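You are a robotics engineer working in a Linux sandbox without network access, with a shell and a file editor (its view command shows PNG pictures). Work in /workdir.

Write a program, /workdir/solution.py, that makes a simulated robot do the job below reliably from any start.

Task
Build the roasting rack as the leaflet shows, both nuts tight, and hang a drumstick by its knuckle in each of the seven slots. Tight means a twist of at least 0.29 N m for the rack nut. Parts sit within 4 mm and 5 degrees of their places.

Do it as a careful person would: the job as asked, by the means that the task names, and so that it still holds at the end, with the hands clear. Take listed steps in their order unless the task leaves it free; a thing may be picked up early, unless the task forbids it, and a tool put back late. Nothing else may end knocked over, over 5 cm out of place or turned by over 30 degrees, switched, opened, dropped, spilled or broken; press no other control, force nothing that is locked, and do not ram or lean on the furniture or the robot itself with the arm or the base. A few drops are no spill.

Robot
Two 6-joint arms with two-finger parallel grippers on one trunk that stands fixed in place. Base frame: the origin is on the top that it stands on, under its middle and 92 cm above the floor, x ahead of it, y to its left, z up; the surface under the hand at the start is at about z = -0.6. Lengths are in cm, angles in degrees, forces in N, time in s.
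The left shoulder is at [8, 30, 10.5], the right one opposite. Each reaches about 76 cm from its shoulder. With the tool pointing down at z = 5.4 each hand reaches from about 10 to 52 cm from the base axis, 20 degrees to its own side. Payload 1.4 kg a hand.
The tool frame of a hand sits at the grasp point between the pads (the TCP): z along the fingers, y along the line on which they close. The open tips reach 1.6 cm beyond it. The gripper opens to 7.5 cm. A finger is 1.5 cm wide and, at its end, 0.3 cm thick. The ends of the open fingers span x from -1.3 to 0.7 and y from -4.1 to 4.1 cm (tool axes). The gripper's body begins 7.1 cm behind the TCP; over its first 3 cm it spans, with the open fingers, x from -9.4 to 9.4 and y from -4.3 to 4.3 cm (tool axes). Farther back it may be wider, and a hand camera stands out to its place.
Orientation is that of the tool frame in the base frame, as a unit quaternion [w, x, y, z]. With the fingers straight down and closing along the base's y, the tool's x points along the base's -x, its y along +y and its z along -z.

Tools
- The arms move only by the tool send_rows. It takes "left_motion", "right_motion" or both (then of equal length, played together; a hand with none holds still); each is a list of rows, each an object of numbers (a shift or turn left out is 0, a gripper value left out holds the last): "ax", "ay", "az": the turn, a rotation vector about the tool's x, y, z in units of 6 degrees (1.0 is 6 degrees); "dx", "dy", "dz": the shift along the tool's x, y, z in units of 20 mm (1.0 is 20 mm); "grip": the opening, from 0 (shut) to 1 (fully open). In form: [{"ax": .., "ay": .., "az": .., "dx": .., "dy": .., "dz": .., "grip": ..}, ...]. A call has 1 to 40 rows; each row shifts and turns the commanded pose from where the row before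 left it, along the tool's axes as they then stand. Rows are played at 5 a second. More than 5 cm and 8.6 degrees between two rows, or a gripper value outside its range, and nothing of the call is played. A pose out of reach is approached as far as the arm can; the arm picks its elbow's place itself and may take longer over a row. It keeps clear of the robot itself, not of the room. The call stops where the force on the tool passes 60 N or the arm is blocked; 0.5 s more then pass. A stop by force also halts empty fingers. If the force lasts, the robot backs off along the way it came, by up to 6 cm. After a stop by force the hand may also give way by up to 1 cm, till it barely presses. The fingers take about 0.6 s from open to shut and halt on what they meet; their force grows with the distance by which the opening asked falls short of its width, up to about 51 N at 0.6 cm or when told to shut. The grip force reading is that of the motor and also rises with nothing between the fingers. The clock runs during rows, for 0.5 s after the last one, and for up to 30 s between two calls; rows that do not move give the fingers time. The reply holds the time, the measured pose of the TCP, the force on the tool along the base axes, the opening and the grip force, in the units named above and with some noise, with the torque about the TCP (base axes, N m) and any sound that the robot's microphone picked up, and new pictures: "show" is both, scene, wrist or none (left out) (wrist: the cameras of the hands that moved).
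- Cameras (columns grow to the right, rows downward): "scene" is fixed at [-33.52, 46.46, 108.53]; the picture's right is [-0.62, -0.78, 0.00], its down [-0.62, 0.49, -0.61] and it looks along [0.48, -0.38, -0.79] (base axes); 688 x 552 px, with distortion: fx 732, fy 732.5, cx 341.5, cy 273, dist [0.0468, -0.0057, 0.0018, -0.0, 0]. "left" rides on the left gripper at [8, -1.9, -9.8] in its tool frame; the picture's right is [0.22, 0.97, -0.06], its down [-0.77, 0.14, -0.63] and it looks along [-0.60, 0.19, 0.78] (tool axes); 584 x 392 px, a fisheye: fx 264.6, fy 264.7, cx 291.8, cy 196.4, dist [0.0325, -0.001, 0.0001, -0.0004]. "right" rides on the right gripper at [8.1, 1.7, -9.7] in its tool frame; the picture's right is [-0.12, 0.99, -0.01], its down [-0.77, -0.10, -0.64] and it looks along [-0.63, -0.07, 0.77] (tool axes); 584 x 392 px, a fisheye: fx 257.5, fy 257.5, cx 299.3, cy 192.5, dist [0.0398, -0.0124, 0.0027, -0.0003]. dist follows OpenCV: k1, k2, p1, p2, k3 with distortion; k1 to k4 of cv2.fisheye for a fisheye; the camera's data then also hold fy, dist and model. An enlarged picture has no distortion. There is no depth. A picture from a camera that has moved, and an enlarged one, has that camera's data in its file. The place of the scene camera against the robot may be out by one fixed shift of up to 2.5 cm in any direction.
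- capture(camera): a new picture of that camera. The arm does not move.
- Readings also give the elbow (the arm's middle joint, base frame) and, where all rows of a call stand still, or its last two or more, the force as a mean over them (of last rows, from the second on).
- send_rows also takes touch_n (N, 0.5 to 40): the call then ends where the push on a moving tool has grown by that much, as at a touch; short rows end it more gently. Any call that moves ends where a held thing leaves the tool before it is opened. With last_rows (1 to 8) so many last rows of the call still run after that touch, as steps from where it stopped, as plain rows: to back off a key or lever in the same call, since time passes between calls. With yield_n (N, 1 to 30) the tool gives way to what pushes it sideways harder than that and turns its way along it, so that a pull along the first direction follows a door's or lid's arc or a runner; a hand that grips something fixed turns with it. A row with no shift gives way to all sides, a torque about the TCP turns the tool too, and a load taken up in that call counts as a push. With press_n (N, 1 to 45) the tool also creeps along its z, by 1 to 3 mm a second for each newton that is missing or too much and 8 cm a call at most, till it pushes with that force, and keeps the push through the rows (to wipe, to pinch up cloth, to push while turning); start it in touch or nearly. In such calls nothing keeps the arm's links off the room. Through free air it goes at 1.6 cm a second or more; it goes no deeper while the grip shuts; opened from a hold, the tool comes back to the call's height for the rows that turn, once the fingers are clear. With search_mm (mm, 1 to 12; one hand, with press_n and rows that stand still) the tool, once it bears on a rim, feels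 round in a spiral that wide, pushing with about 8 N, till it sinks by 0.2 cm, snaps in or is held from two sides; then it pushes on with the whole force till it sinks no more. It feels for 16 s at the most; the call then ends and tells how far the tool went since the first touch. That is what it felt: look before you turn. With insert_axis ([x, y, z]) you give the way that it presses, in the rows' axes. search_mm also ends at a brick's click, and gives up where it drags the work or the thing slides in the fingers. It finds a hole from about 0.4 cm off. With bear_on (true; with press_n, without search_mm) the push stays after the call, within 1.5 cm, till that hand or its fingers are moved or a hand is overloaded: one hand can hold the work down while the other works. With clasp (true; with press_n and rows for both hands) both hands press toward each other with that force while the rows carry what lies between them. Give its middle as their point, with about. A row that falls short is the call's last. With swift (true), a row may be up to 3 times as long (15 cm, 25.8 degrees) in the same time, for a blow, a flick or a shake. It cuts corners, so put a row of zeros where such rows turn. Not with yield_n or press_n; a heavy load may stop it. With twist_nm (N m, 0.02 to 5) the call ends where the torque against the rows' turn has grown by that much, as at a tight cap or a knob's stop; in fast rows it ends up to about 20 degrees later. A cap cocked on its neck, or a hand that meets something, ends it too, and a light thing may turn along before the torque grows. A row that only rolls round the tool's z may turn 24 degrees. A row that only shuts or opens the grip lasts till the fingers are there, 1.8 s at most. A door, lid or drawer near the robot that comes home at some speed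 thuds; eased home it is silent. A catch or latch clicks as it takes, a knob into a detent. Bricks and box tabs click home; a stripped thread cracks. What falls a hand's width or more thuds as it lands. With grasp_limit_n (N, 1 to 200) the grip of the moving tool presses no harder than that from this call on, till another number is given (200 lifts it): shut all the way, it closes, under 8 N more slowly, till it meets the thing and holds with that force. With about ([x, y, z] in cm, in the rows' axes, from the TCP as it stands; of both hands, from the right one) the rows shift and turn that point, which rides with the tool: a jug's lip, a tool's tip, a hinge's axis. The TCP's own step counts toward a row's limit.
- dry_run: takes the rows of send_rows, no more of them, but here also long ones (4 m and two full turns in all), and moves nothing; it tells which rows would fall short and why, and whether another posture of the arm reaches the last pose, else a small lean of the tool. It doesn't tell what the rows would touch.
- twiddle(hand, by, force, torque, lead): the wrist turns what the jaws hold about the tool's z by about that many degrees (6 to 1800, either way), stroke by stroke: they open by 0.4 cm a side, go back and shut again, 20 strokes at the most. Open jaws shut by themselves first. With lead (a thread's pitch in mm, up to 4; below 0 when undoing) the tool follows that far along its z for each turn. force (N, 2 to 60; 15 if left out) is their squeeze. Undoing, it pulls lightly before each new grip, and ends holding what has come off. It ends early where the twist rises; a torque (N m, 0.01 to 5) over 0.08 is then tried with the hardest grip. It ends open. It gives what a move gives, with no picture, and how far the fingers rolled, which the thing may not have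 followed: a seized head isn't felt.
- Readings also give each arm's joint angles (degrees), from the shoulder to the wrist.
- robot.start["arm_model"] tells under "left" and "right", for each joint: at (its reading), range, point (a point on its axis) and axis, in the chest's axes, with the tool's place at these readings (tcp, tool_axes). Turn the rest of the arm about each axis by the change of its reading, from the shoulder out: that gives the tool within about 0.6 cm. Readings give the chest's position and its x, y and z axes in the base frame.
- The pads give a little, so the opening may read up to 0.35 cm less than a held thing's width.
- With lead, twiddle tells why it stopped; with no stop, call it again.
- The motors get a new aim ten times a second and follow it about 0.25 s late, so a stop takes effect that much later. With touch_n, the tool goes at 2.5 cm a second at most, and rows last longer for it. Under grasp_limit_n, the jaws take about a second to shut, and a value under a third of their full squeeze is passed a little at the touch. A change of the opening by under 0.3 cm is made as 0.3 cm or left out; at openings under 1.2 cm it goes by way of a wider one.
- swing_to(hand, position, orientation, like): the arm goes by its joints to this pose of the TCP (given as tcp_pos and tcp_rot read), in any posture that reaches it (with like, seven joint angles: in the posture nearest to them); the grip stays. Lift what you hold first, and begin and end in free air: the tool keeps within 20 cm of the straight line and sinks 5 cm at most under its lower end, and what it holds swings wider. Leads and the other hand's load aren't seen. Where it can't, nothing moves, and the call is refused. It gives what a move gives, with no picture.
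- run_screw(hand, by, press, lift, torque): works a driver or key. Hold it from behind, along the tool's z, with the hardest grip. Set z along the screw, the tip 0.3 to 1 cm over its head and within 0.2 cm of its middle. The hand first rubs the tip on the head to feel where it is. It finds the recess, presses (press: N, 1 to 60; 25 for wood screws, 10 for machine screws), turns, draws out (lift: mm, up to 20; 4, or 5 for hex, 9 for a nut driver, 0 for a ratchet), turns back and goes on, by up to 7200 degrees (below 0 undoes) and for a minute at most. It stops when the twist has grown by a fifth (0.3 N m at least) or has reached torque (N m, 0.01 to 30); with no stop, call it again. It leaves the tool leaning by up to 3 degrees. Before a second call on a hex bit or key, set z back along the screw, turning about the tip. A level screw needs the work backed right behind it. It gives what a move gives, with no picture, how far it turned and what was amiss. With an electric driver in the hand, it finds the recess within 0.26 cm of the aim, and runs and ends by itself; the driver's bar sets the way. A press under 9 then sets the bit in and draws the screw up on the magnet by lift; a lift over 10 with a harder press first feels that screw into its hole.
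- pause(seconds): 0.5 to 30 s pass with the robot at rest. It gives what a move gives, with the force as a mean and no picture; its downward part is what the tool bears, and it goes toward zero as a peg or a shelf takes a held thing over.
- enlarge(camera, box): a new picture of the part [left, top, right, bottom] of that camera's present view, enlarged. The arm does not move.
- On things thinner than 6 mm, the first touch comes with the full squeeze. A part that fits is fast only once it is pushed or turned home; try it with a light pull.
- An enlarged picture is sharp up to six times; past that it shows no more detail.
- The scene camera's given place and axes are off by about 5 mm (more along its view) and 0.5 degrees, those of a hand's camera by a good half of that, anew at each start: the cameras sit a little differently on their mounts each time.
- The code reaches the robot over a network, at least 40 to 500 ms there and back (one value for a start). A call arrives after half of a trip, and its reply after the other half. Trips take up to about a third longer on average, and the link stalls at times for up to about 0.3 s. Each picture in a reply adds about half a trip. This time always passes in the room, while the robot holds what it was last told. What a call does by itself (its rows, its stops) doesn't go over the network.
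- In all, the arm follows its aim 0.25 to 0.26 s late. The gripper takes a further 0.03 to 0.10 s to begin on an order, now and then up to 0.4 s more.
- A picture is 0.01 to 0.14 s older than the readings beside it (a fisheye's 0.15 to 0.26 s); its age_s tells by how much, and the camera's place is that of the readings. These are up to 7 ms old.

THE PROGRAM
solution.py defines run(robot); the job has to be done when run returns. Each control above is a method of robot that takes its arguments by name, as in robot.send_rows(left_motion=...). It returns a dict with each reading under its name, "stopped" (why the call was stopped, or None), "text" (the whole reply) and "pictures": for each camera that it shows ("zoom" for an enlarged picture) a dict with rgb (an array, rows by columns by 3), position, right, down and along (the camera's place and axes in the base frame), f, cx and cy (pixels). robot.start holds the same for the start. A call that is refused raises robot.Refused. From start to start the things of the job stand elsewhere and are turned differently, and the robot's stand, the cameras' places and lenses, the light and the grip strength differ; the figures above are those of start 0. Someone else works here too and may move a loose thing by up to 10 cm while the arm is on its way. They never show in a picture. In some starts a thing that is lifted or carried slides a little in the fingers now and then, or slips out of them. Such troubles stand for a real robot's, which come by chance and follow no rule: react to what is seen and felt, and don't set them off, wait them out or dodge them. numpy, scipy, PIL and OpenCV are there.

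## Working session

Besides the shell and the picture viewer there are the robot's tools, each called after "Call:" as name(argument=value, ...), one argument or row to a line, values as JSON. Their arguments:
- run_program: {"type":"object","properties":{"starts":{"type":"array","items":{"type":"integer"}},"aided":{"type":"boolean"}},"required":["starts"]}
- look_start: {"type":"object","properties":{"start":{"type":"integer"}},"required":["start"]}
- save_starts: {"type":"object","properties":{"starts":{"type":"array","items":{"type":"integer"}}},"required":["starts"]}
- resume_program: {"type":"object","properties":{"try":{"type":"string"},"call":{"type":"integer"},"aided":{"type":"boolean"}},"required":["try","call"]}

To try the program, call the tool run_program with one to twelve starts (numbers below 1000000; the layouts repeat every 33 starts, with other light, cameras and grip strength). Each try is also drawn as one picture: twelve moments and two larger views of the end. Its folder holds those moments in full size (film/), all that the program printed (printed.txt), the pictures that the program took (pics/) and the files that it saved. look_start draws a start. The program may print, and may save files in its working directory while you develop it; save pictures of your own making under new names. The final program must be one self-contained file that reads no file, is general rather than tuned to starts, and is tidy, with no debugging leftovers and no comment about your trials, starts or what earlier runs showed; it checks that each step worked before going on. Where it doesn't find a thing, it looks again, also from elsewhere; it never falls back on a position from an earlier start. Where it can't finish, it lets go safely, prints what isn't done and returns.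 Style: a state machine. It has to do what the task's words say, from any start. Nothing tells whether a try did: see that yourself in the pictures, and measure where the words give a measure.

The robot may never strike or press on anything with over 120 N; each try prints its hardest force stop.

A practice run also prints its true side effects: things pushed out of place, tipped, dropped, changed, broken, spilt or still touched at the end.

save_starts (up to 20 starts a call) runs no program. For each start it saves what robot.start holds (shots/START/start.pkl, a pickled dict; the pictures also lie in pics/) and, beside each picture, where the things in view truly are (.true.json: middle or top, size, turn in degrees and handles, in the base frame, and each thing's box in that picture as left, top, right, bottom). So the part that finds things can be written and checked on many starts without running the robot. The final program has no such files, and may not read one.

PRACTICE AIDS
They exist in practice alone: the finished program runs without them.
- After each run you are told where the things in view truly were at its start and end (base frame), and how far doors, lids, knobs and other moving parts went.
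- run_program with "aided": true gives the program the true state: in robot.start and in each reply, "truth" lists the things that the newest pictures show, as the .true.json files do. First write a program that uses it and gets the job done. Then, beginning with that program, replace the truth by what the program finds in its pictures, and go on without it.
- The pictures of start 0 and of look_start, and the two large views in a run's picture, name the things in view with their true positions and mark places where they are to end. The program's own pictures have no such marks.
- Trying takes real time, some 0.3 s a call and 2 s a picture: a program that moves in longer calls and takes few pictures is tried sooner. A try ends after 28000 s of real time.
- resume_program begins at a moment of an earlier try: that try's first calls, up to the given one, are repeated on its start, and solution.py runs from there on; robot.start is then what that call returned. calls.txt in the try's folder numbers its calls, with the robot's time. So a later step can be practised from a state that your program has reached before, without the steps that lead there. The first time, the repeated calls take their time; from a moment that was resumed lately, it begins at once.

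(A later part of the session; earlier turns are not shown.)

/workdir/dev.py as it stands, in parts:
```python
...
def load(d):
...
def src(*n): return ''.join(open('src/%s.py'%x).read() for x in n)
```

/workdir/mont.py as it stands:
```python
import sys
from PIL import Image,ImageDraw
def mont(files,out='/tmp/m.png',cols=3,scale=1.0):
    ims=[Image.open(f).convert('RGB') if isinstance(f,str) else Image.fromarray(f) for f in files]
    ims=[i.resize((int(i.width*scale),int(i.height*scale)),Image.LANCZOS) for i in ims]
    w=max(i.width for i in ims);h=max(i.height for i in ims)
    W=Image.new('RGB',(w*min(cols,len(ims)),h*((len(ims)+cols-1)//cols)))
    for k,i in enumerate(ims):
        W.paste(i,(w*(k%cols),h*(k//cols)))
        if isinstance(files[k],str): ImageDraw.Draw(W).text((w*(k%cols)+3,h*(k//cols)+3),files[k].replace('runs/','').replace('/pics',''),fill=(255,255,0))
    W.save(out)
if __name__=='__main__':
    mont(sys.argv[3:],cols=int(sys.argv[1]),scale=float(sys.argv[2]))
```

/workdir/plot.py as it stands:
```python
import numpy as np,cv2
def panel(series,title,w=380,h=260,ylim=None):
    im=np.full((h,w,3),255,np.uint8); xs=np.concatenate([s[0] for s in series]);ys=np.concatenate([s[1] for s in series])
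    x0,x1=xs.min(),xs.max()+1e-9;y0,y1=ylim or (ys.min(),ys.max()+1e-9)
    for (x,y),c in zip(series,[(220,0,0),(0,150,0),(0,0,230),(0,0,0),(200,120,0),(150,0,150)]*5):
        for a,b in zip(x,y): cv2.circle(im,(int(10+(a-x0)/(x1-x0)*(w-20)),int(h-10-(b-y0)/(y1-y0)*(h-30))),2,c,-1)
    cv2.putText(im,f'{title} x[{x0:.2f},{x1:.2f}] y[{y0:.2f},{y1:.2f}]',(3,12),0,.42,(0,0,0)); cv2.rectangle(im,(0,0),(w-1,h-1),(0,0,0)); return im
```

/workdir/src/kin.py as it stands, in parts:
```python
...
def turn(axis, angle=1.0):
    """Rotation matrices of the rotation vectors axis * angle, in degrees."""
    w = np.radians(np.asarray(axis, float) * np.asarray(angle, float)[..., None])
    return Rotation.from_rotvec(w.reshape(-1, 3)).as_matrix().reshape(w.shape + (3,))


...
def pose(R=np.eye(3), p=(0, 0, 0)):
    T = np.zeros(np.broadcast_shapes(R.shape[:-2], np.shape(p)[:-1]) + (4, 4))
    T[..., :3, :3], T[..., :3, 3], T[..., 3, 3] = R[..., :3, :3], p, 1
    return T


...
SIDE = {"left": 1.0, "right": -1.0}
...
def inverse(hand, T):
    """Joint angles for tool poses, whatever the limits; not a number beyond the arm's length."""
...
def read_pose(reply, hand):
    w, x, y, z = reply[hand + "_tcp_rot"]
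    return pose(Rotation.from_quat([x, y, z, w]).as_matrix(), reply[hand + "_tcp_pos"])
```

```bash
cd /workdir && cat > lag.py <<'E'
from dev import *
from plot import *
import sys
exec(src('kin'))
L=pickle.load(open('runs/009_start0/log.pkl','rb'))[:50]+pickle.load(open(sys.argv[1]+'/log.pkl','rb'))[1:]
S={}
for h in SIDE:
    C=read_pose(L[0][2],h); D=[];qp=cp=inverse(h,C)
    for n,k,r in L[1:]:
        if n=='send_rows' and h+'_motion' in k:
            for w in k[h+'_motion']:
                C=C@pose(turn(6*np.array([w.get(a,0) for a in('ax','ay','az')])),2*np.array([w.get(a,0) for a in('dx','dy','dz')]))
            qc=inverse(h,C); q=inverse(h,read_pose(r,h))
            if len(k[h+'_motion'])==1: D.append((qc-qp,q-qp,qc-cp,np.array(r[h+'_joint angles'])[[0,1,3,4,5,6]]))
            qp=q;cp=qc
    S[h]=np.array(D)
mont([panel([(S[h][:,0,j],S[h][:,1,j]) for h in SIDE],'J%d'%(j+1),w=480,h=330) for j in range(6)],cols=3)
for d in S['right'][8:30]: print(d[2],d[0],d[1])
E
python3 lag.py runs/010_start0
```

```text
[-0.4   0.11 -0.9   0.82 -0.4  -0.58] [-0.39  0.3  -0.69  0.39 -0.33 -0.26] [-0.3   0.01 -0.07  0.23 -0.12 -0.17]
[ 0.4   0.1  -0.2  -0.44  0.54  0.43] [ 0.3   0.4  -0.82 -0.28  0.33  0.34] [ 0.03  0.25 -0.18 -0.08  0.44  0.26]
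[ 0.03 -0.94  0.25  0.33 -0.54 -0.43] [ 0.3  -0.79 -0.39  0.13 -0.66 -0.35] [ 0.25 -0.01 -0.21  0.08 -0.33 -0.19]
[-0.2   1.13 -0.47  0.58  1.15 -0.16] [-0.15  0.36 -0.64  0.64  0.83 -0.32] [-0.11  0.04  0.08  0.15  0.52 -0.34]
[ 0.34  0.24 -0.29  0.25  0.05  0.58] [ 0.29  0.55 -1.01  0.74  0.36  0.6 ] [ 0.22  0.22 -0.13  0.18 -0.05  0.1 ]
[-0.4  -0.29 -0.16  0.07  0.1   0.08] [-0.33  0.04 -1.04  0.63  0.5   0.58] [-0.05 -0.14 -0.12 -0.04  0.05  0.2 ]
[-0.09  0.15  0.22  0.11  0.   -0.62] [-0.37  0.32 -0.7   0.77  0.45 -0.24] [-0.28  0.07 -0.08  0.11  0.38 -0.13]
[ 0.5  -1.29  1.45 -1.43 -1.58  0.12] [ 0.41 -1.04  0.83 -0.76 -1.5   0.01] [ 0.3  -0.15  0.37 -0.53 -0.93 -0.03]
[-0.4  -0.24  0.23  0.08 -0.28  0.29] [-0.29 -1.13  0.7  -0.15 -0.85  0.33] [-0.22 -0.31  0.26 -0.01 -0.53  0.29]
[ 0.4   0.96 -0.77  0.03  0.82 -0.42] [ 0.33  0.14 -0.34 -0.11  0.5  -0.38] [ 0.2   0.02  0.02 -0.05  0.27 -0.23]
[-0.4  -0.02 -0.12  0.26 -0.41  0.03] [-0.27  0.1  -0.48  0.2  -0.18 -0.13] [-0.22 -0.04  0.06 -0.01 -0.15 -0.12]
[ 0.06  0.44 -0.43 -0.33  0.29 -0.2 ] [ 0.33  0.92 -1.29 -0.12  0.13 -0.51] [ 0.07  0.42 -0.56  0.09  0.18 -0.44]
[-0.36 -0.37  1.09 -0.12 -0.4   0.74] [-0.1   0.12  0.37 -0.33 -0.45  0.67] [-0.06 -0.02  0.03 -0.04 -0.11  0.43]
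[ 0.27 -0.04  0.11 -0.07 -0.06 -0.54] [ 0.24  0.11  0.45 -0.36 -0.4  -0.31] [ 0.08  0.02  0.13 -0.04 -0.08 -0.08]
[-0.71  0.57 -1.29  1.09  1.68  0.89] [-0.55  0.66 -0.97  0.77  1.37  0.66] [-0.23  0.03  0.03  0.39  1.    0.28]
[-0.14  0.54 -0.58  0.14  0.11 -0.51] [-0.45  1.18 -1.58  0.52  0.47 -0.13] [-0.22  0.73 -0.95  0.32  0.22  0.07]
[ 0.54 -1.28  1.24 -0.58 -0.65 -0.11] [ 0.3  -0.83  0.6  -0.38 -0.4  -0.31] [ 0.12 -0.5   0.33 -0.28 -0.12 -0.17]
[-0.35  0.72 -0.03  0.44  0.4   0.62] [-0.17  0.39  0.24  0.34  0.13  0.48] [-0.07  0.1   0.2   0.17  0.1   0.01]
[ 0.61 -0.9   0.31 -0.77 -1.42 -0.77] [ 0.52 -0.61  0.35 -0.6  -1.38 -0.3 ] [ 0.28 -0.11  0.14 -0.27 -0.84 -0.03]
[-0.09  0.65 -0.5  -0.13 -0.26 -0.15] [ 0.15  0.14 -0.28 -0.45 -0.81 -0.42] [-0.1  -0.02  0.07 -0.09 -0.25 -0.09]
[ 0.13  0.08 -0.16  0.1   0.26 -0.06] [ 0.39  0.24 -0.52 -0.26 -0.29 -0.39] [ 0.2   0.09 -0.11  0.08 -0.06 -0.32]
[-0.2   0.71 -0.15 -0.38  0.38 -0.3 ] [-0.26  0.27 -0.73 -0.18  0.74 -0.45] [-0.   -0.05 -0.2  -0.07  0.5  -0.13]
```

View /tmp/m.png

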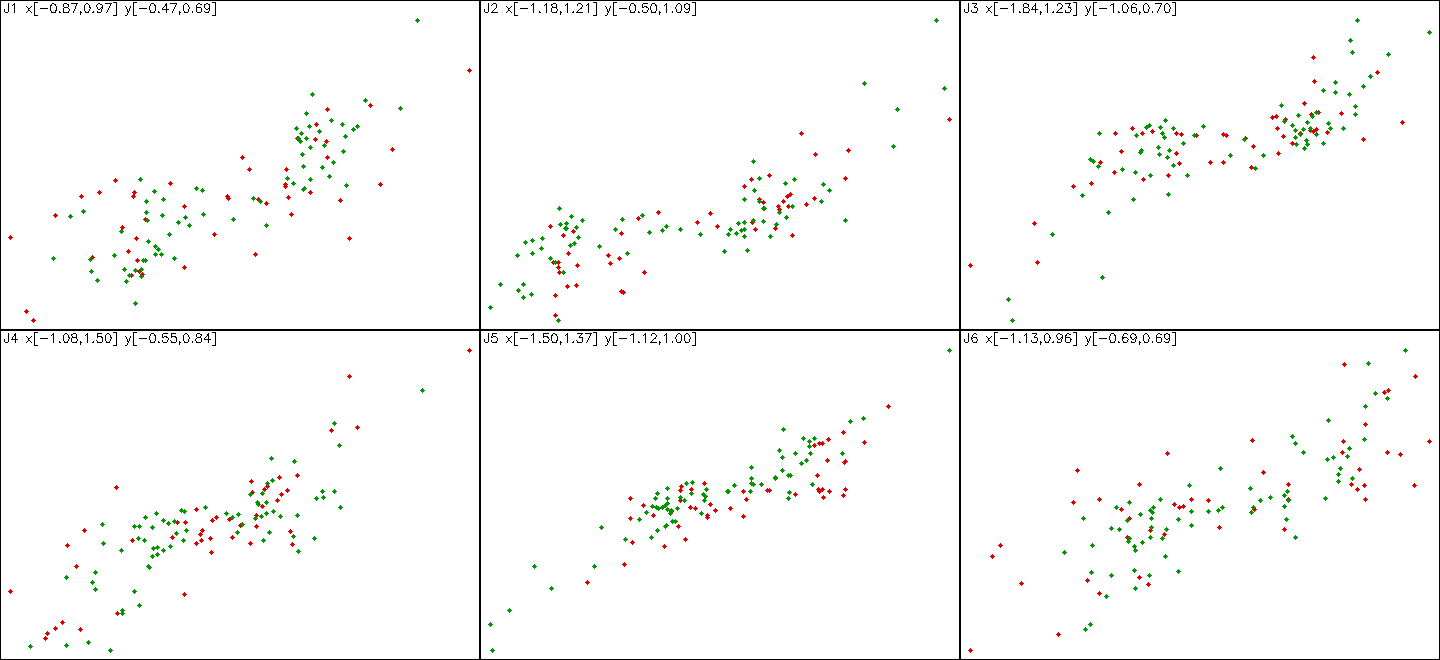

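```bash
cd /workdir && ls && wc -l src/*.py && cat src/kin.py
```

```text
ba.py
cal.py
dev.py
feas.py
lag.py
lay.py
mont.py
pics
plot.py
runs
sfm.py
shots
solution.py
src
start0
v.py
  158 src/arm.py
  299 src/cam.py
   21 src/cam0.py
   57 src/dv.py
   36 src/e1.py
   43 src/e2.py
   34 src/e3.py
   41 src/e4.py
   29 src/e5.py
   26 src/e6.py
   31 src/e7.py
  167 src/fit.py
   64 src/job.py
  121 src/kin.py
   66 src/plan.py
   16 src/rec.py
  124 src/room.py
 1333 total
import math

import cv2
import numpy as np
from scipy import linalg, ndimage, optimize, spatial
from scipy.spatial.transform import Rotation

# ---------------------------------------------------------------- geometry
X, Y, Z = np.eye(3)
DOWN = np.diag([-1.0, 1.0, -1.0])


def norm(v):
    return np.linalg.norm(v, axis=-1)


def unit(v):
    return np.asarray(v, float) / np.maximum(norm(v), 1e-12)[..., None]


def turn(axis, angle=1.0):
    """Rotation matrices of the rotation vectors axis * angle, in degrees."""
    w = np.radians(np.asarray(axis, float) * np.asarray(angle, float)[..., None])
    return Rotation.from_rotvec(w.reshape(-1, 3)).as_matrix().reshape(w.shape + (3,))


def turn_of(R):
    return np.degrees(Rotation.from_matrix(R[..., :3, :3]).as_rotvec())


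def pose(R=np.eye(3), p=(0, 0, 0)):
    T = np.zeros(np.broadcast_shapes(R.shape[:-2], np.shape(p)[:-1]) + (4, 4))
    T[..., :3, :3], T[..., :3, 3], T[..., 3, 3] = R[..., :3, :3], p, 1
    return T


def inv(T):
    return np.linalg.inv(T)


def apply(T, points):
    return np.asarray(points, float) @ T[:3, :3].T + T[:3, 3]


def shifted(T, d):
    return pose(T, T[..., :3, 3] + d)


def wrap(angle, period=360.0):
    return (angle + period / 2) % period - period / 2


def heading(v):
    return np.degrees(np.arctan2(v[..., 1], v[..., 0]))


def combinations(*values):
    """Every combination of the given values, as one flat array for each."""
    return [a.ravel() for a in np.meshgrid(*values, indexing="ij")]


def line(A, B, step=1.0, step_deg=5.0):
    """Poses from A, which is left out, straight to B."""
    w, d = turn_of(inv(A) @ B), B[:3, 3] - A[:3, 3]
    shares = np.linspace(0, 1, 1 + max(1, math.ceil(norm(d) / step), math.ceil(norm(w) / step_deg)))[1:]
    return pose(A[:3, :3] @ turn(w, shares), A[:3, 3] + d * shares[:, None])


# -------------------------------------------------------------- kinematics
UPPER, FORE, FORE_RISE = 26.4, math.hypot(24.5, 6.0), math.atan2(6.0, 24.5)
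WRIST_DROP, WRIST_TO_TCP = 7.4, np.array([4.4, 0.0, 16.63])
JOINT_AXES = (2, 1, 1, 1, 0, 2)
SIDE = {"left": 1.0, "right": -1.0}
LOW = np.array([-145.0, -50.0, 28.0, -88.0, -88.0, -118.0])
HIGH = np.array([145.0, 115.0, 160.0, 88.0, 88.0, 118.0])


def foot(hand):
    return np.array([6.0, 30.0 * SIDE[hand], 10.5])


def chain(hand, q):
    """Frames at the six joints and the tool, for angles (azimuth, shoulder, elbow, pitch, sway, roll)."""
    angles = np.radians(np.asarray(q) - (0, 0, 90, 90, 0, 0))
    offsets = (foot(hand), (2, 0, 0), (0, 0, UPPER), (24.5, 0, 6), (0, 0, -WRIST_DROP), (0, 0, 0))
    T, frames = np.eye(4), []
    for k, (offset, axis) in enumerate(zip(offsets, JOINT_AXES)):
        step = np.zeros(angles.shape[:-1] + (4, 4)) + pose(p=offset)
        a, b, sine = (axis + 1) % 3, (axis + 2) % 3, np.sin(angles[..., k])
        step[..., a, a] = step[..., b, b] = np.cos(angles[..., k])
        step[..., b, a], step[..., a, b] = sine, -sine
        T = T @ step
        frames.append(T)
    return frames + [T @ pose(DOWN, DOWN @ WRIST_TO_TCP)]


def forward(hand, q):
    return chain(hand, q)[-1]


def inverse(hand, T):
    """Joint angles for tool poses, whatever the limits; not a number beyond the arm's length."""
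    w = T[..., :3, 3] - T[..., :3, :3] @ WRIST_TO_TCP - foot(hand)
    M = turn(Z, -heading(w)) @ T[..., :3, :3] @ DOWN
    pitch = np.arctan2(M[..., 0, 2], M[..., 2, 2])
    sway, roll = -np.arcsin(np.clip(M[..., 1, 2], -1, 1)), np.arctan2(M[..., 1, 0], M[..., 1, 1])
    r, h = norm(w[..., :2]) - 2 + WRIST_DROP * np.sin(pitch), w[..., 2] + WRIST_DROP * np.cos(pitch)
    cosine = (r * r + h * h - UPPER ** 2 - FORE ** 2) / (2 * UPPER * FORE)
    bend = np.arccos(np.where(abs(cosine) < 0.985, cosine, np.nan))
    shoulder, elbow = np.arctan2(r, h) - np.arctan2(FORE * np.sin(bend), UPPER + FORE * cosine), bend + FORE_RISE
    return np.degrees(np.stack([np.radians(heading(w)), shoulder, elbow, pitch + math.pi - shoulder - elbow, sway, roll], -1))


def slack(q):
    """Degrees left to the nearest joint limit; below zero where the angles are out of reach."""
    return np.nan_to_num(np.minimum(q - LOW, HIGH - q).min(-1), nan=-90.0)


def read_pose(reply, hand):
    w, x, y, z = reply[hand + "_tcp_rot"]
    return pose(Rotation.from_quat([x, y, z, w]).as_matrix(), reply[hand + "_tcp_pos"])
```

```bash
cd /workdir && cat src/cam.py
```

```text
# ----------------------------------------------------------------- pictures
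def zoom_box(lens, centre, half):
    """Box of the fisheye picture whose enlargement shows the square of that centre and half width (tangents)."""
    rows, cols = lens["rgb"].shape[:2]
    middle, focal = np.array([lens["cx"], lens["cy"]]), np.array([lens["f"], lens["fy"]])
    angles = np.linspace(0, 1.45, 200)
    radii = angles * (1 + sum(k * angles ** (2 * i + 2) for i, k in enumerate(lens["dist"])))

    def box(p):
        return np.r_[p[:2], np.minimum(p[:2] + p[2:], [cols, rows])]

    def misfit(p):
        b = box(p)
        d = (np.array([(u, v) for u in np.linspace(b[0], b[2], 3) for v in np.linspace(b[1], b[3], 3)]) - middle) / focal
        r = np.linalg.norm(d, axis=1) + 1e-9
        t = d * (np.tan(np.interp(r, radii, angles)) / r)[:, None]
        lo, hi = t.min(0), t.max(0)
        return np.r_[(lo + hi) / 2 - centre, (hi - lo).max() / 2 - half, 0.03 * ((hi - lo) / 2 - half)]

    guess = middle + focal * unit(centre) * np.interp(math.atan(norm(centre)), angles, radii)
    guess = np.clip(guess, 30, [cols - 30, rows - 30])
    fit = optimize.least_squares(misfit, np.r_[guess - 25, 50, 50], max_nfev=30,
                                 bounds=([0, 0, 20, 20], [cols - 20, rows - 20, cols, rows]))
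    return [int(round(v)) for v in box(fit.x)]


def camera_pose(picture):
    axes = np.c_[picture["right"], picture["down"], picture["along"]]
    return pose(Rotation.from_matrix(axes).as_matrix(), picture["position"])


def blur(image, sigma):
    return cv2.GaussianBlur(image, (0, 0), sigma)


def sample(image, uv):
    """Bilinear values of an image at pixel places of any shape."""
    flat = np.asarray(uv, np.float32).reshape(-1, 2)
    padded = np.zeros((math.ceil(len(flat) / 512 + 1e-6) * 512, 2), np.float32)
    padded[:len(flat)] = flat
    out = cv2.remap(image, padded.reshape(-1, 512, 2), None, cv2.INTER_LINEAR, borderMode=cv2.BORDER_REPLICATE)
    return out.reshape(len(padded), -1)[:len(flat)].reshape(np.shape(uv)[:-1] + image.shape[2:])


def grid(lo, hi, step, z):
    """Points of a level raster, indexed [y, x]."""
    x, y = np.meshgrid(np.arange(lo[0], hi[0], step), np.arange(lo[1], hi[1], step))
    return np.stack([x, y, np.full_like(x, z)], -1)


FINGER_CORNERS = np.array([(0.8, 0, 1.8), (0.8, 0.35, 1.8), (-0.8, 0, 1.8), (-0.8, 0.35, 1.8), (-9, 0, -4.8), (-9, 3.5, -4.8),
                           (0.9, 0, -6.5), (0.9, 2.6, -6.0)])


class View:
    """An enlarged picture of a hand camera, with the arm's angles and the camera's pose."""

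    def __init__(self, picture, hand, q, opening):
        self.rgb, self.hand, self.q, self.opening = np.ascontiguousarray(picture["rgb"], np.uint8), hand, q, opening
        self.f, self.centre = picture["f"], np.array([picture["cx"], picture["cy"]])
        self.T = self.tool = self.play = None
        self.doubt, self.cache = 0.15, {}

    @property
    def eye(self):
        return self.T[:3, 3]

    def tones(self):
        return np.log(self.rgb.astype(np.float32) + 12)

    def colours(self):
        """Brightness, red against green, and yellow against blue."""
        return self.tones() @ np.array([[0.2, 1.2, 0.4], [0.25, -1.2, 0.4], [0.15, 0, -0.8]], np.float32)

    def slopes(self, uv, sigma):
        """The colours' slopes to the right and downward at pixel places, over about sigma pixels."""
        level = int(np.clip(round(math.log2(max(sigma, 1) / 1.2)), 0, 4))
        if level not in self.cache:
            image = blur(self.colours(), 1.2 * 2 ** level)[::2 ** level, ::2 ** level]
            self.cache[level] = [cv2.Sobel(image, cv2.CV_32F, *d, scale=0.45) for d in ((1, 0), (0, 1))]
        return np.concatenate([sample(s, uv / 2 ** level) for s in self.cache[level]], -1)

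    def project(self, points):
        c = (points - self.eye) @ self.T[:3, :3]
        return c[..., :2] / np.maximum(c[..., 2:], 1e-2) * self.f + self.centre

    def magnification(self, points):
        return self.f / np.maximum((points - self.eye) @ self.T[:3, 2], 1.0)

    def inside(self, uv, border=2):
        return ((uv > border) & (uv < np.array(self.rgb.shape[1::-1]) - 1 - border)).all(-1)

    def shows(self, points):
        """Whether points fall in the picture and clear of the hand's own fingers."""
        if "free" not in self.cache:
            self.cache["free"] = np.ones(self.rgb.shape[:2], np.uint8)
            for side in (-1, 1):
                corners = self.project(apply(self.tool, (FINGER_CORNERS + Y * self.opening / 2) * (1, side, 1)))
                cv2.fillConvexPoly(self.cache["free"], cv2.convexHull(corners.astype(np.int32)), 0)
        uv = self.project(points)
        return self.inside(uv) & (sample(self.cache["free"], uv) > 0)

    def rays(self, uv):
        t = (np.asarray(uv, float) - self.centre) / self.f
        return np.concatenate([t, np.ones_like(t[..., :1])], -1) @ self.T[:3, :3].T

    def on_level(self, uv, z):
        r = self.rays(uv)
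        return self.eye + r * (z - self.eye[2]) / r[..., 2:]


# -------------------------------------------------------------- calibration
LINK_MASSES = ((1, 1.47, (0, 0, 13.2)), (2, 0.98, (12.2, 0, 5.4)), (3, 0.47, (0, 0, -5.8)),
               (4, 0.4, (0, 0, -3.6)), (5, 0.7, (0, 0, -7)))
# An arm's errors: six joint offsets, four sags under weight, two plays, the camera's turn and shift on its mount,
# and the shift of the arm's foot against the counter, whose top is the plane z = 0 of all that follows.
ERROR_MEAN = np.r_[np.zeros(6), 0.06, 0.06, 0.22, 0.38, 0.23, 0.08, np.zeros(8), 0.5]
ERROR_SPREAD = np.r_[1.5, 0.7, 1.0, 2, 2, 3, 0.02, 0.03, 0.1, 0.3, 0.08, 0.08, [0.3] * 3, 0.4, 0.3, 0.4, [0.3] * 3]
SHARED_SPREAD = np.r_[np.zeros(20), 0.4]
ERROR_DOUBT = np.kron(np.eye(2), np.diag(ERROR_SPREAD ** 2)) + np.kron(np.ones((2, 2)), np.diag(SHARED_SPREAD ** 2))
PLAY_SPREAD = np.array([0.25, 0.08, 0.1, 0.15, 0.3, 0.15])
N_ERRORS = len(ERROR_DOUBT)
OWN_ERRORS = {"left": slice(0, N_ERRORS // 2), "right": slice(N_ERRORS // 2, N_ERRORS)}


def speckles(view):
    """The counter's dark specks in a view: pixel places, and the pattern around each as seen from above."""
    reach = min(2.1 * view.eye[2], 58.0)
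    coarse = grid(view.eye - reach, view.eye + reach, 1.0, 0)
    coarse = coarse[view.inside(view.project(coarse)) & (np.linalg.norm(coarse - view.eye, axis=-1) < reach)]
    if len(coarse) < 30:
        return np.zeros((0, 2)), np.zeros((0, 81), np.float32)
    points = grid(coarse.min(0) - 1, coarse.max(0) + 1, 0.1, 0)
    uv = view.project(points)
    grey = sample(blur(view.tones().mean(-1), 0.6), uv)
    busy = cv2.morphologyEx(blur(grey, 2.5), cv2.MORPH_GRADIENT, np.ones((9, 9))) > 0.22
    plain = view.inside(uv) & (np.linalg.norm(points - view.eye, axis=-1) < reach) & ~busy
    plain = cv2.erode(plain.astype(np.uint8), np.ones((7, 7)), borderValue=0) > 0
    depth = blur(grey, 3.0) - blur(grey, 1.1)
    r, c = np.nonzero(plain & (depth == cv2.dilate(depth, np.ones((5, 5)))) & (depth > 0.014))
    best = np.argsort(-depth[r, c])[:1500]
    r, c = r[best], c[best]
    at = np.stack([c, r], -1).astype(float)
    for k, (before, after) in enumerate(((depth[r, c - 1], depth[r, c + 1]), (depth[r - 1, c], depth[r + 1, c]))):
        at[:, k] += 0.5 * (before - after) / np.minimum(before + after - 2 * depth[r, c], -1e-9)
    pattern = np.tanh(sample(depth, at[:, None] + grid((-8, -8), (9, 9), 2, 0)[..., :2].reshape(-1, 2)) / 0.03)
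    pattern[:, 40] = 0
    return view.project(points[0, 0] + np.c_[at, np.zeros(len(at))] * 0.1), unit(pattern).astype(np.float32)


def pair_up(places, patterns, other_places, other_patterns, within):
    """Indices of the specks that two sets share."""
    if min(len(places), len(other_places)) < 12:
        return [], []
    near = spatial.cKDTree(places).sparse_distance_matrix(spatial.cKDTree(other_places), within, output_type="ndarray")
    likeness = np.zeros((len(places), len(other_places)), np.float32)
    likeness[near["i"], near["j"]] = (patterns @ other_patterns.T)[near["i"], near["j"]]
    j = likeness.argmax(1)
    i = np.nonzero((likeness.max(1) > 0.68) & (likeness.argmax(0)[j] == np.arange(len(j))))[0]
    if len(i) < 12:
        return [], []
    H, good = cv2.findHomography(places[i, :2], other_places[j[i], :2], cv2.RANSAC, 0.1, maxIters=4000)
    if H is None or good.sum() < 12:
        return [], []
    i = i[good[:, 0] > 0]
    return i, j[i]


def landing(view, uv):
    """Where pixels fall on the counter, and how that changes with the camera's turn and place."""
    points = view.on_level(uv, 0)
    v = points - view.eye
    slide = np.zeros((len(v), 2, 3))
    slide[:, 0, 0] = slide[:, 1, 1] = 1
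    slide[:, :, 2] = -v[:, :2] / v[:, 2:]
    return points, np.concatenate([np.cross(v[:, None], slide), slide], -1)


def error_terms(hand, q):
    """How each of an arm's errors adds to its joint angles."""
    frames = chain(hand, q)
    weights = [(k, frames[k][..., :3, :] @ (*c, 1), 0.0981 * m) for k, m, c in LINK_MASSES]
    M = np.zeros(np.shape(q) + ERROR_MEAN.shape) + np.eye(6, len(ERROR_MEAN))
    for j in range(1, 5):
        lever = sum(w * (c - frames[j][..., :3, 3]) for k, c, w in weights if k >= j)
        M[..., j, 5 + j] = np.cross(lever, frames[j][..., :3, JOINT_AXES[j]])[..., 2]
    M[..., 3, 10], M[..., 4, 11] = np.tanh(M[..., 3, 8] / 0.1), np.tanh(M[..., 4, 9] / 0.1)
    return M


class Calibration:
    """Where the hands truly are: learnt, and checked at each picture, from the specks of the counter."""

    def __init__(self, start):
        self.mount = {h: inv(read_pose(start, h)) @ camera_pose(start["pictures"][h]) for h in SIDE}
        self.errors, self.doubt = np.tile(ERROR_MEAN, 2), ERROR_DOUBT
        self.marks, self.patterns = np.zeros((0, 3)), np.zeros((0, 81), np.float32)

    def offset(self, hand, q):
        return error_terms(hand, q) @ self.errors[OWN_ERRORS[hand]]

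    def stand(self, hand):
        return self.errors[OWN_ERRORS[hand]][18:]

    def camera(self, hand):
        """The camera's true pose in the tool frame."""
        e, mount = self.errors[OWN_ERRORS[hand]], self.mount[hand]
        return pose(turn(e[12:15]) @ mount[:3, :3], mount[:3, 3] + e[15:18])

    def view(self, picture, hand, opening):
        view = View(picture, hand, inverse(hand, camera_pose(picture) @ inv(self.mount[hand])), opening)
        self.place(view, np.zeros(6))
        return view

    def place(self, view, play):
        """Set a view's pose; gives how its turn and place change with the errors and the play."""
        hand, terms = view.hand, error_terms(view.hand, view.q)
        frames = [shifted(f, self.stand(hand)) for f in chain(hand, view.q + self.offset(hand, view.q) + play)]
        view.play, view.tool, view.T = play.copy(), frames[-1], frames[-1] @ self.camera(hand)
        axes = np.radians([f[:3, a] for f, a in zip(frames, JOINT_AXES)])
        joints = np.c_[axes, np.cross(axes, [view.eye - f[:3, 3] for f in frames[:6]])].T
        own = joints @ terms
        own[:3, 12:15], own[3:, 15:18], own[3:, 18:] = np.radians(view.tool[:3, :3]), view.tool[:3, :3], np.eye(3)
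        J = np.c_[np.zeros((6, N_ERRORS)), joints]
        J[:, OWN_ERRORS[hand]] = own
        return J

    def learn(self, views):
        """Fit both arms to overlapping views and map the specks; gives the views that are tied in."""
        plays = np.zeros((len(views), 6))
        for within, tolerances in ((7.0, (5, 2, 0.5, 0.2, 0.1, 0.05)), (0.6, (0.1, 0.05, 0.04))):
            found = [speckles(v) for v in views]
            places = [v.on_level(uv, 0) for v, (uv, _) in zip(views, found)]
            pairs = [(a, b, *pair_up(places[a], found[a][1], places[b], found[b][1], within))
                     for a in range(len(views)) for b in range(a)]
            pairs = [p for p in pairs if len(p[2])]
            for tolerance in tolerances:
                self.adjust(views, plays, found, pairs, tolerance)
        places = [v.on_level(uv, 0) for v, (uv, _) in zip(views, found)]
        sums, counts = [p.copy() for p in places], [np.ones(len(p)) for p in places]
        for a, b, i, j in pairs:
            good = np.linalg.norm(places[a][i] - places[b][j], axis=1) < 0.08
            for one, k, other, m in ((a, i[good], b, j[good]), (b, j[good], a, i[good])):
                sums[one][k] += places[other][m]
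                counts[one][k] += 1
        count = np.concatenate(counts)
        marks, patterns = np.concatenate(sums) / count[:, None], np.concatenate([f[1] for f in found])
        shared = np.nonzero(count > 1)[0]
        shared = shared[np.unique(np.round(marks[shared] / 0.15), axis=0, return_index=True)[1]]
        self.marks, self.patterns, self.doubt = marks[shared], patterns[shared], ERROR_DOUBT
        return [v for v, specks in zip(views, found) if self.locate(v, specks)]

    def adjust(self, views, plays, found, pairs, tolerance):
        """One Gauss-Newton step over both arms' errors and each view's play."""
        H = linalg.block_diag(np.linalg.inv(ERROR_DOUBT), np.diag(np.tile(PLAY_SPREAD, len(views)) ** -2.0))
        g = H @ np.r_[self.errors - np.tile(ERROR_MEAN, 2), plays.ravel()]
        chains, landings = np.zeros((len(views), 6, len(g))), []
        for k, view in enumerate(views):
            chains[k][:, np.r_[:N_ERRORS, N_ERRORS + 6 * k + np.arange(6)]] = self.place(view, plays[k])
            landings.append(landing(view, found[k][0]))
        for a, b, i, j in pairs:
            e = (landings[a][0][i] - landings[b][0][j])[:, :2]
            w = 0.08 ** -2 / (1 + (e ** 2).sum(1) / tolerance ** 2) ** 2
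            J, C = np.concatenate([landings[a][1][i], -landings[b][1][j]], -1), np.r_[chains[a], chains[b]]
            # A misfit counts relative to the cameras' height, or shrinking the whole scene would lessen it.
            J[:, :, [5, 11]] -= e[:, :, None] / (views[a].eye[2] + views[b].eye[2])
            weighted = (J * w[:, None, None]).reshape(-1, 12).T
            H += C.T @ (weighted @ J.reshape(-1, 12)) @ C
            g += C.T @ (weighted @ e.ravel())
        step = -np.linalg.solve(H, g)
        self.errors += step[:N_ERRORS]
        plays += step[N_ERRORS:].reshape(-1, 6)
        for view, play in zip(views, plays):
            self.place(view, play)

    def locate(self, view, specks=None):
        """Tie a view to the mapped specks and refine the arms' errors by it; tells whether that worked."""
        uv, patterns = specks or speckles(view)
        shown = view.inside(view.project(self.marks), -10)
        marks = self.marks[shown]
        i, j = pair_up(view.on_level(uv, 0), patterns, marks, self.patterns[shown], 1.5)
        if len(i) < 20:
            return False
        before, x = self.errors, np.zeros(N_ERRORS + 6)
        prior = linalg.block_diag(np.linalg.inv(self.doubt), np.diag(PLAY_SPREAD ** -2.0))
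        for tolerance in (2, 0.3, 0.1, 0.04, 0.04):
            chained = self.place(view, x[N_ERRORS:])
            points, J = landing(view, uv[i])
            e, J = (points - marks[j])[:, :2], J @ chained
            w = 0.05 ** -2 / (1 + (e ** 2).sum(1) / tolerance ** 2) ** 2
            H = prior + np.einsum("n,nai,naj->ij", w, J, J, optimize=True)
            x -= np.linalg.solve(H, prior @ x + np.einsum("n,nai,na->i", w, J, e))
            self.errors = before + x[:N_ERRORS]
        self.doubt = np.linalg.inv(H)[:N_ERRORS, :N_ERRORS]
        self.place(view, x[N_ERRORS:])
        view.doubt = 0.03
        return True
```

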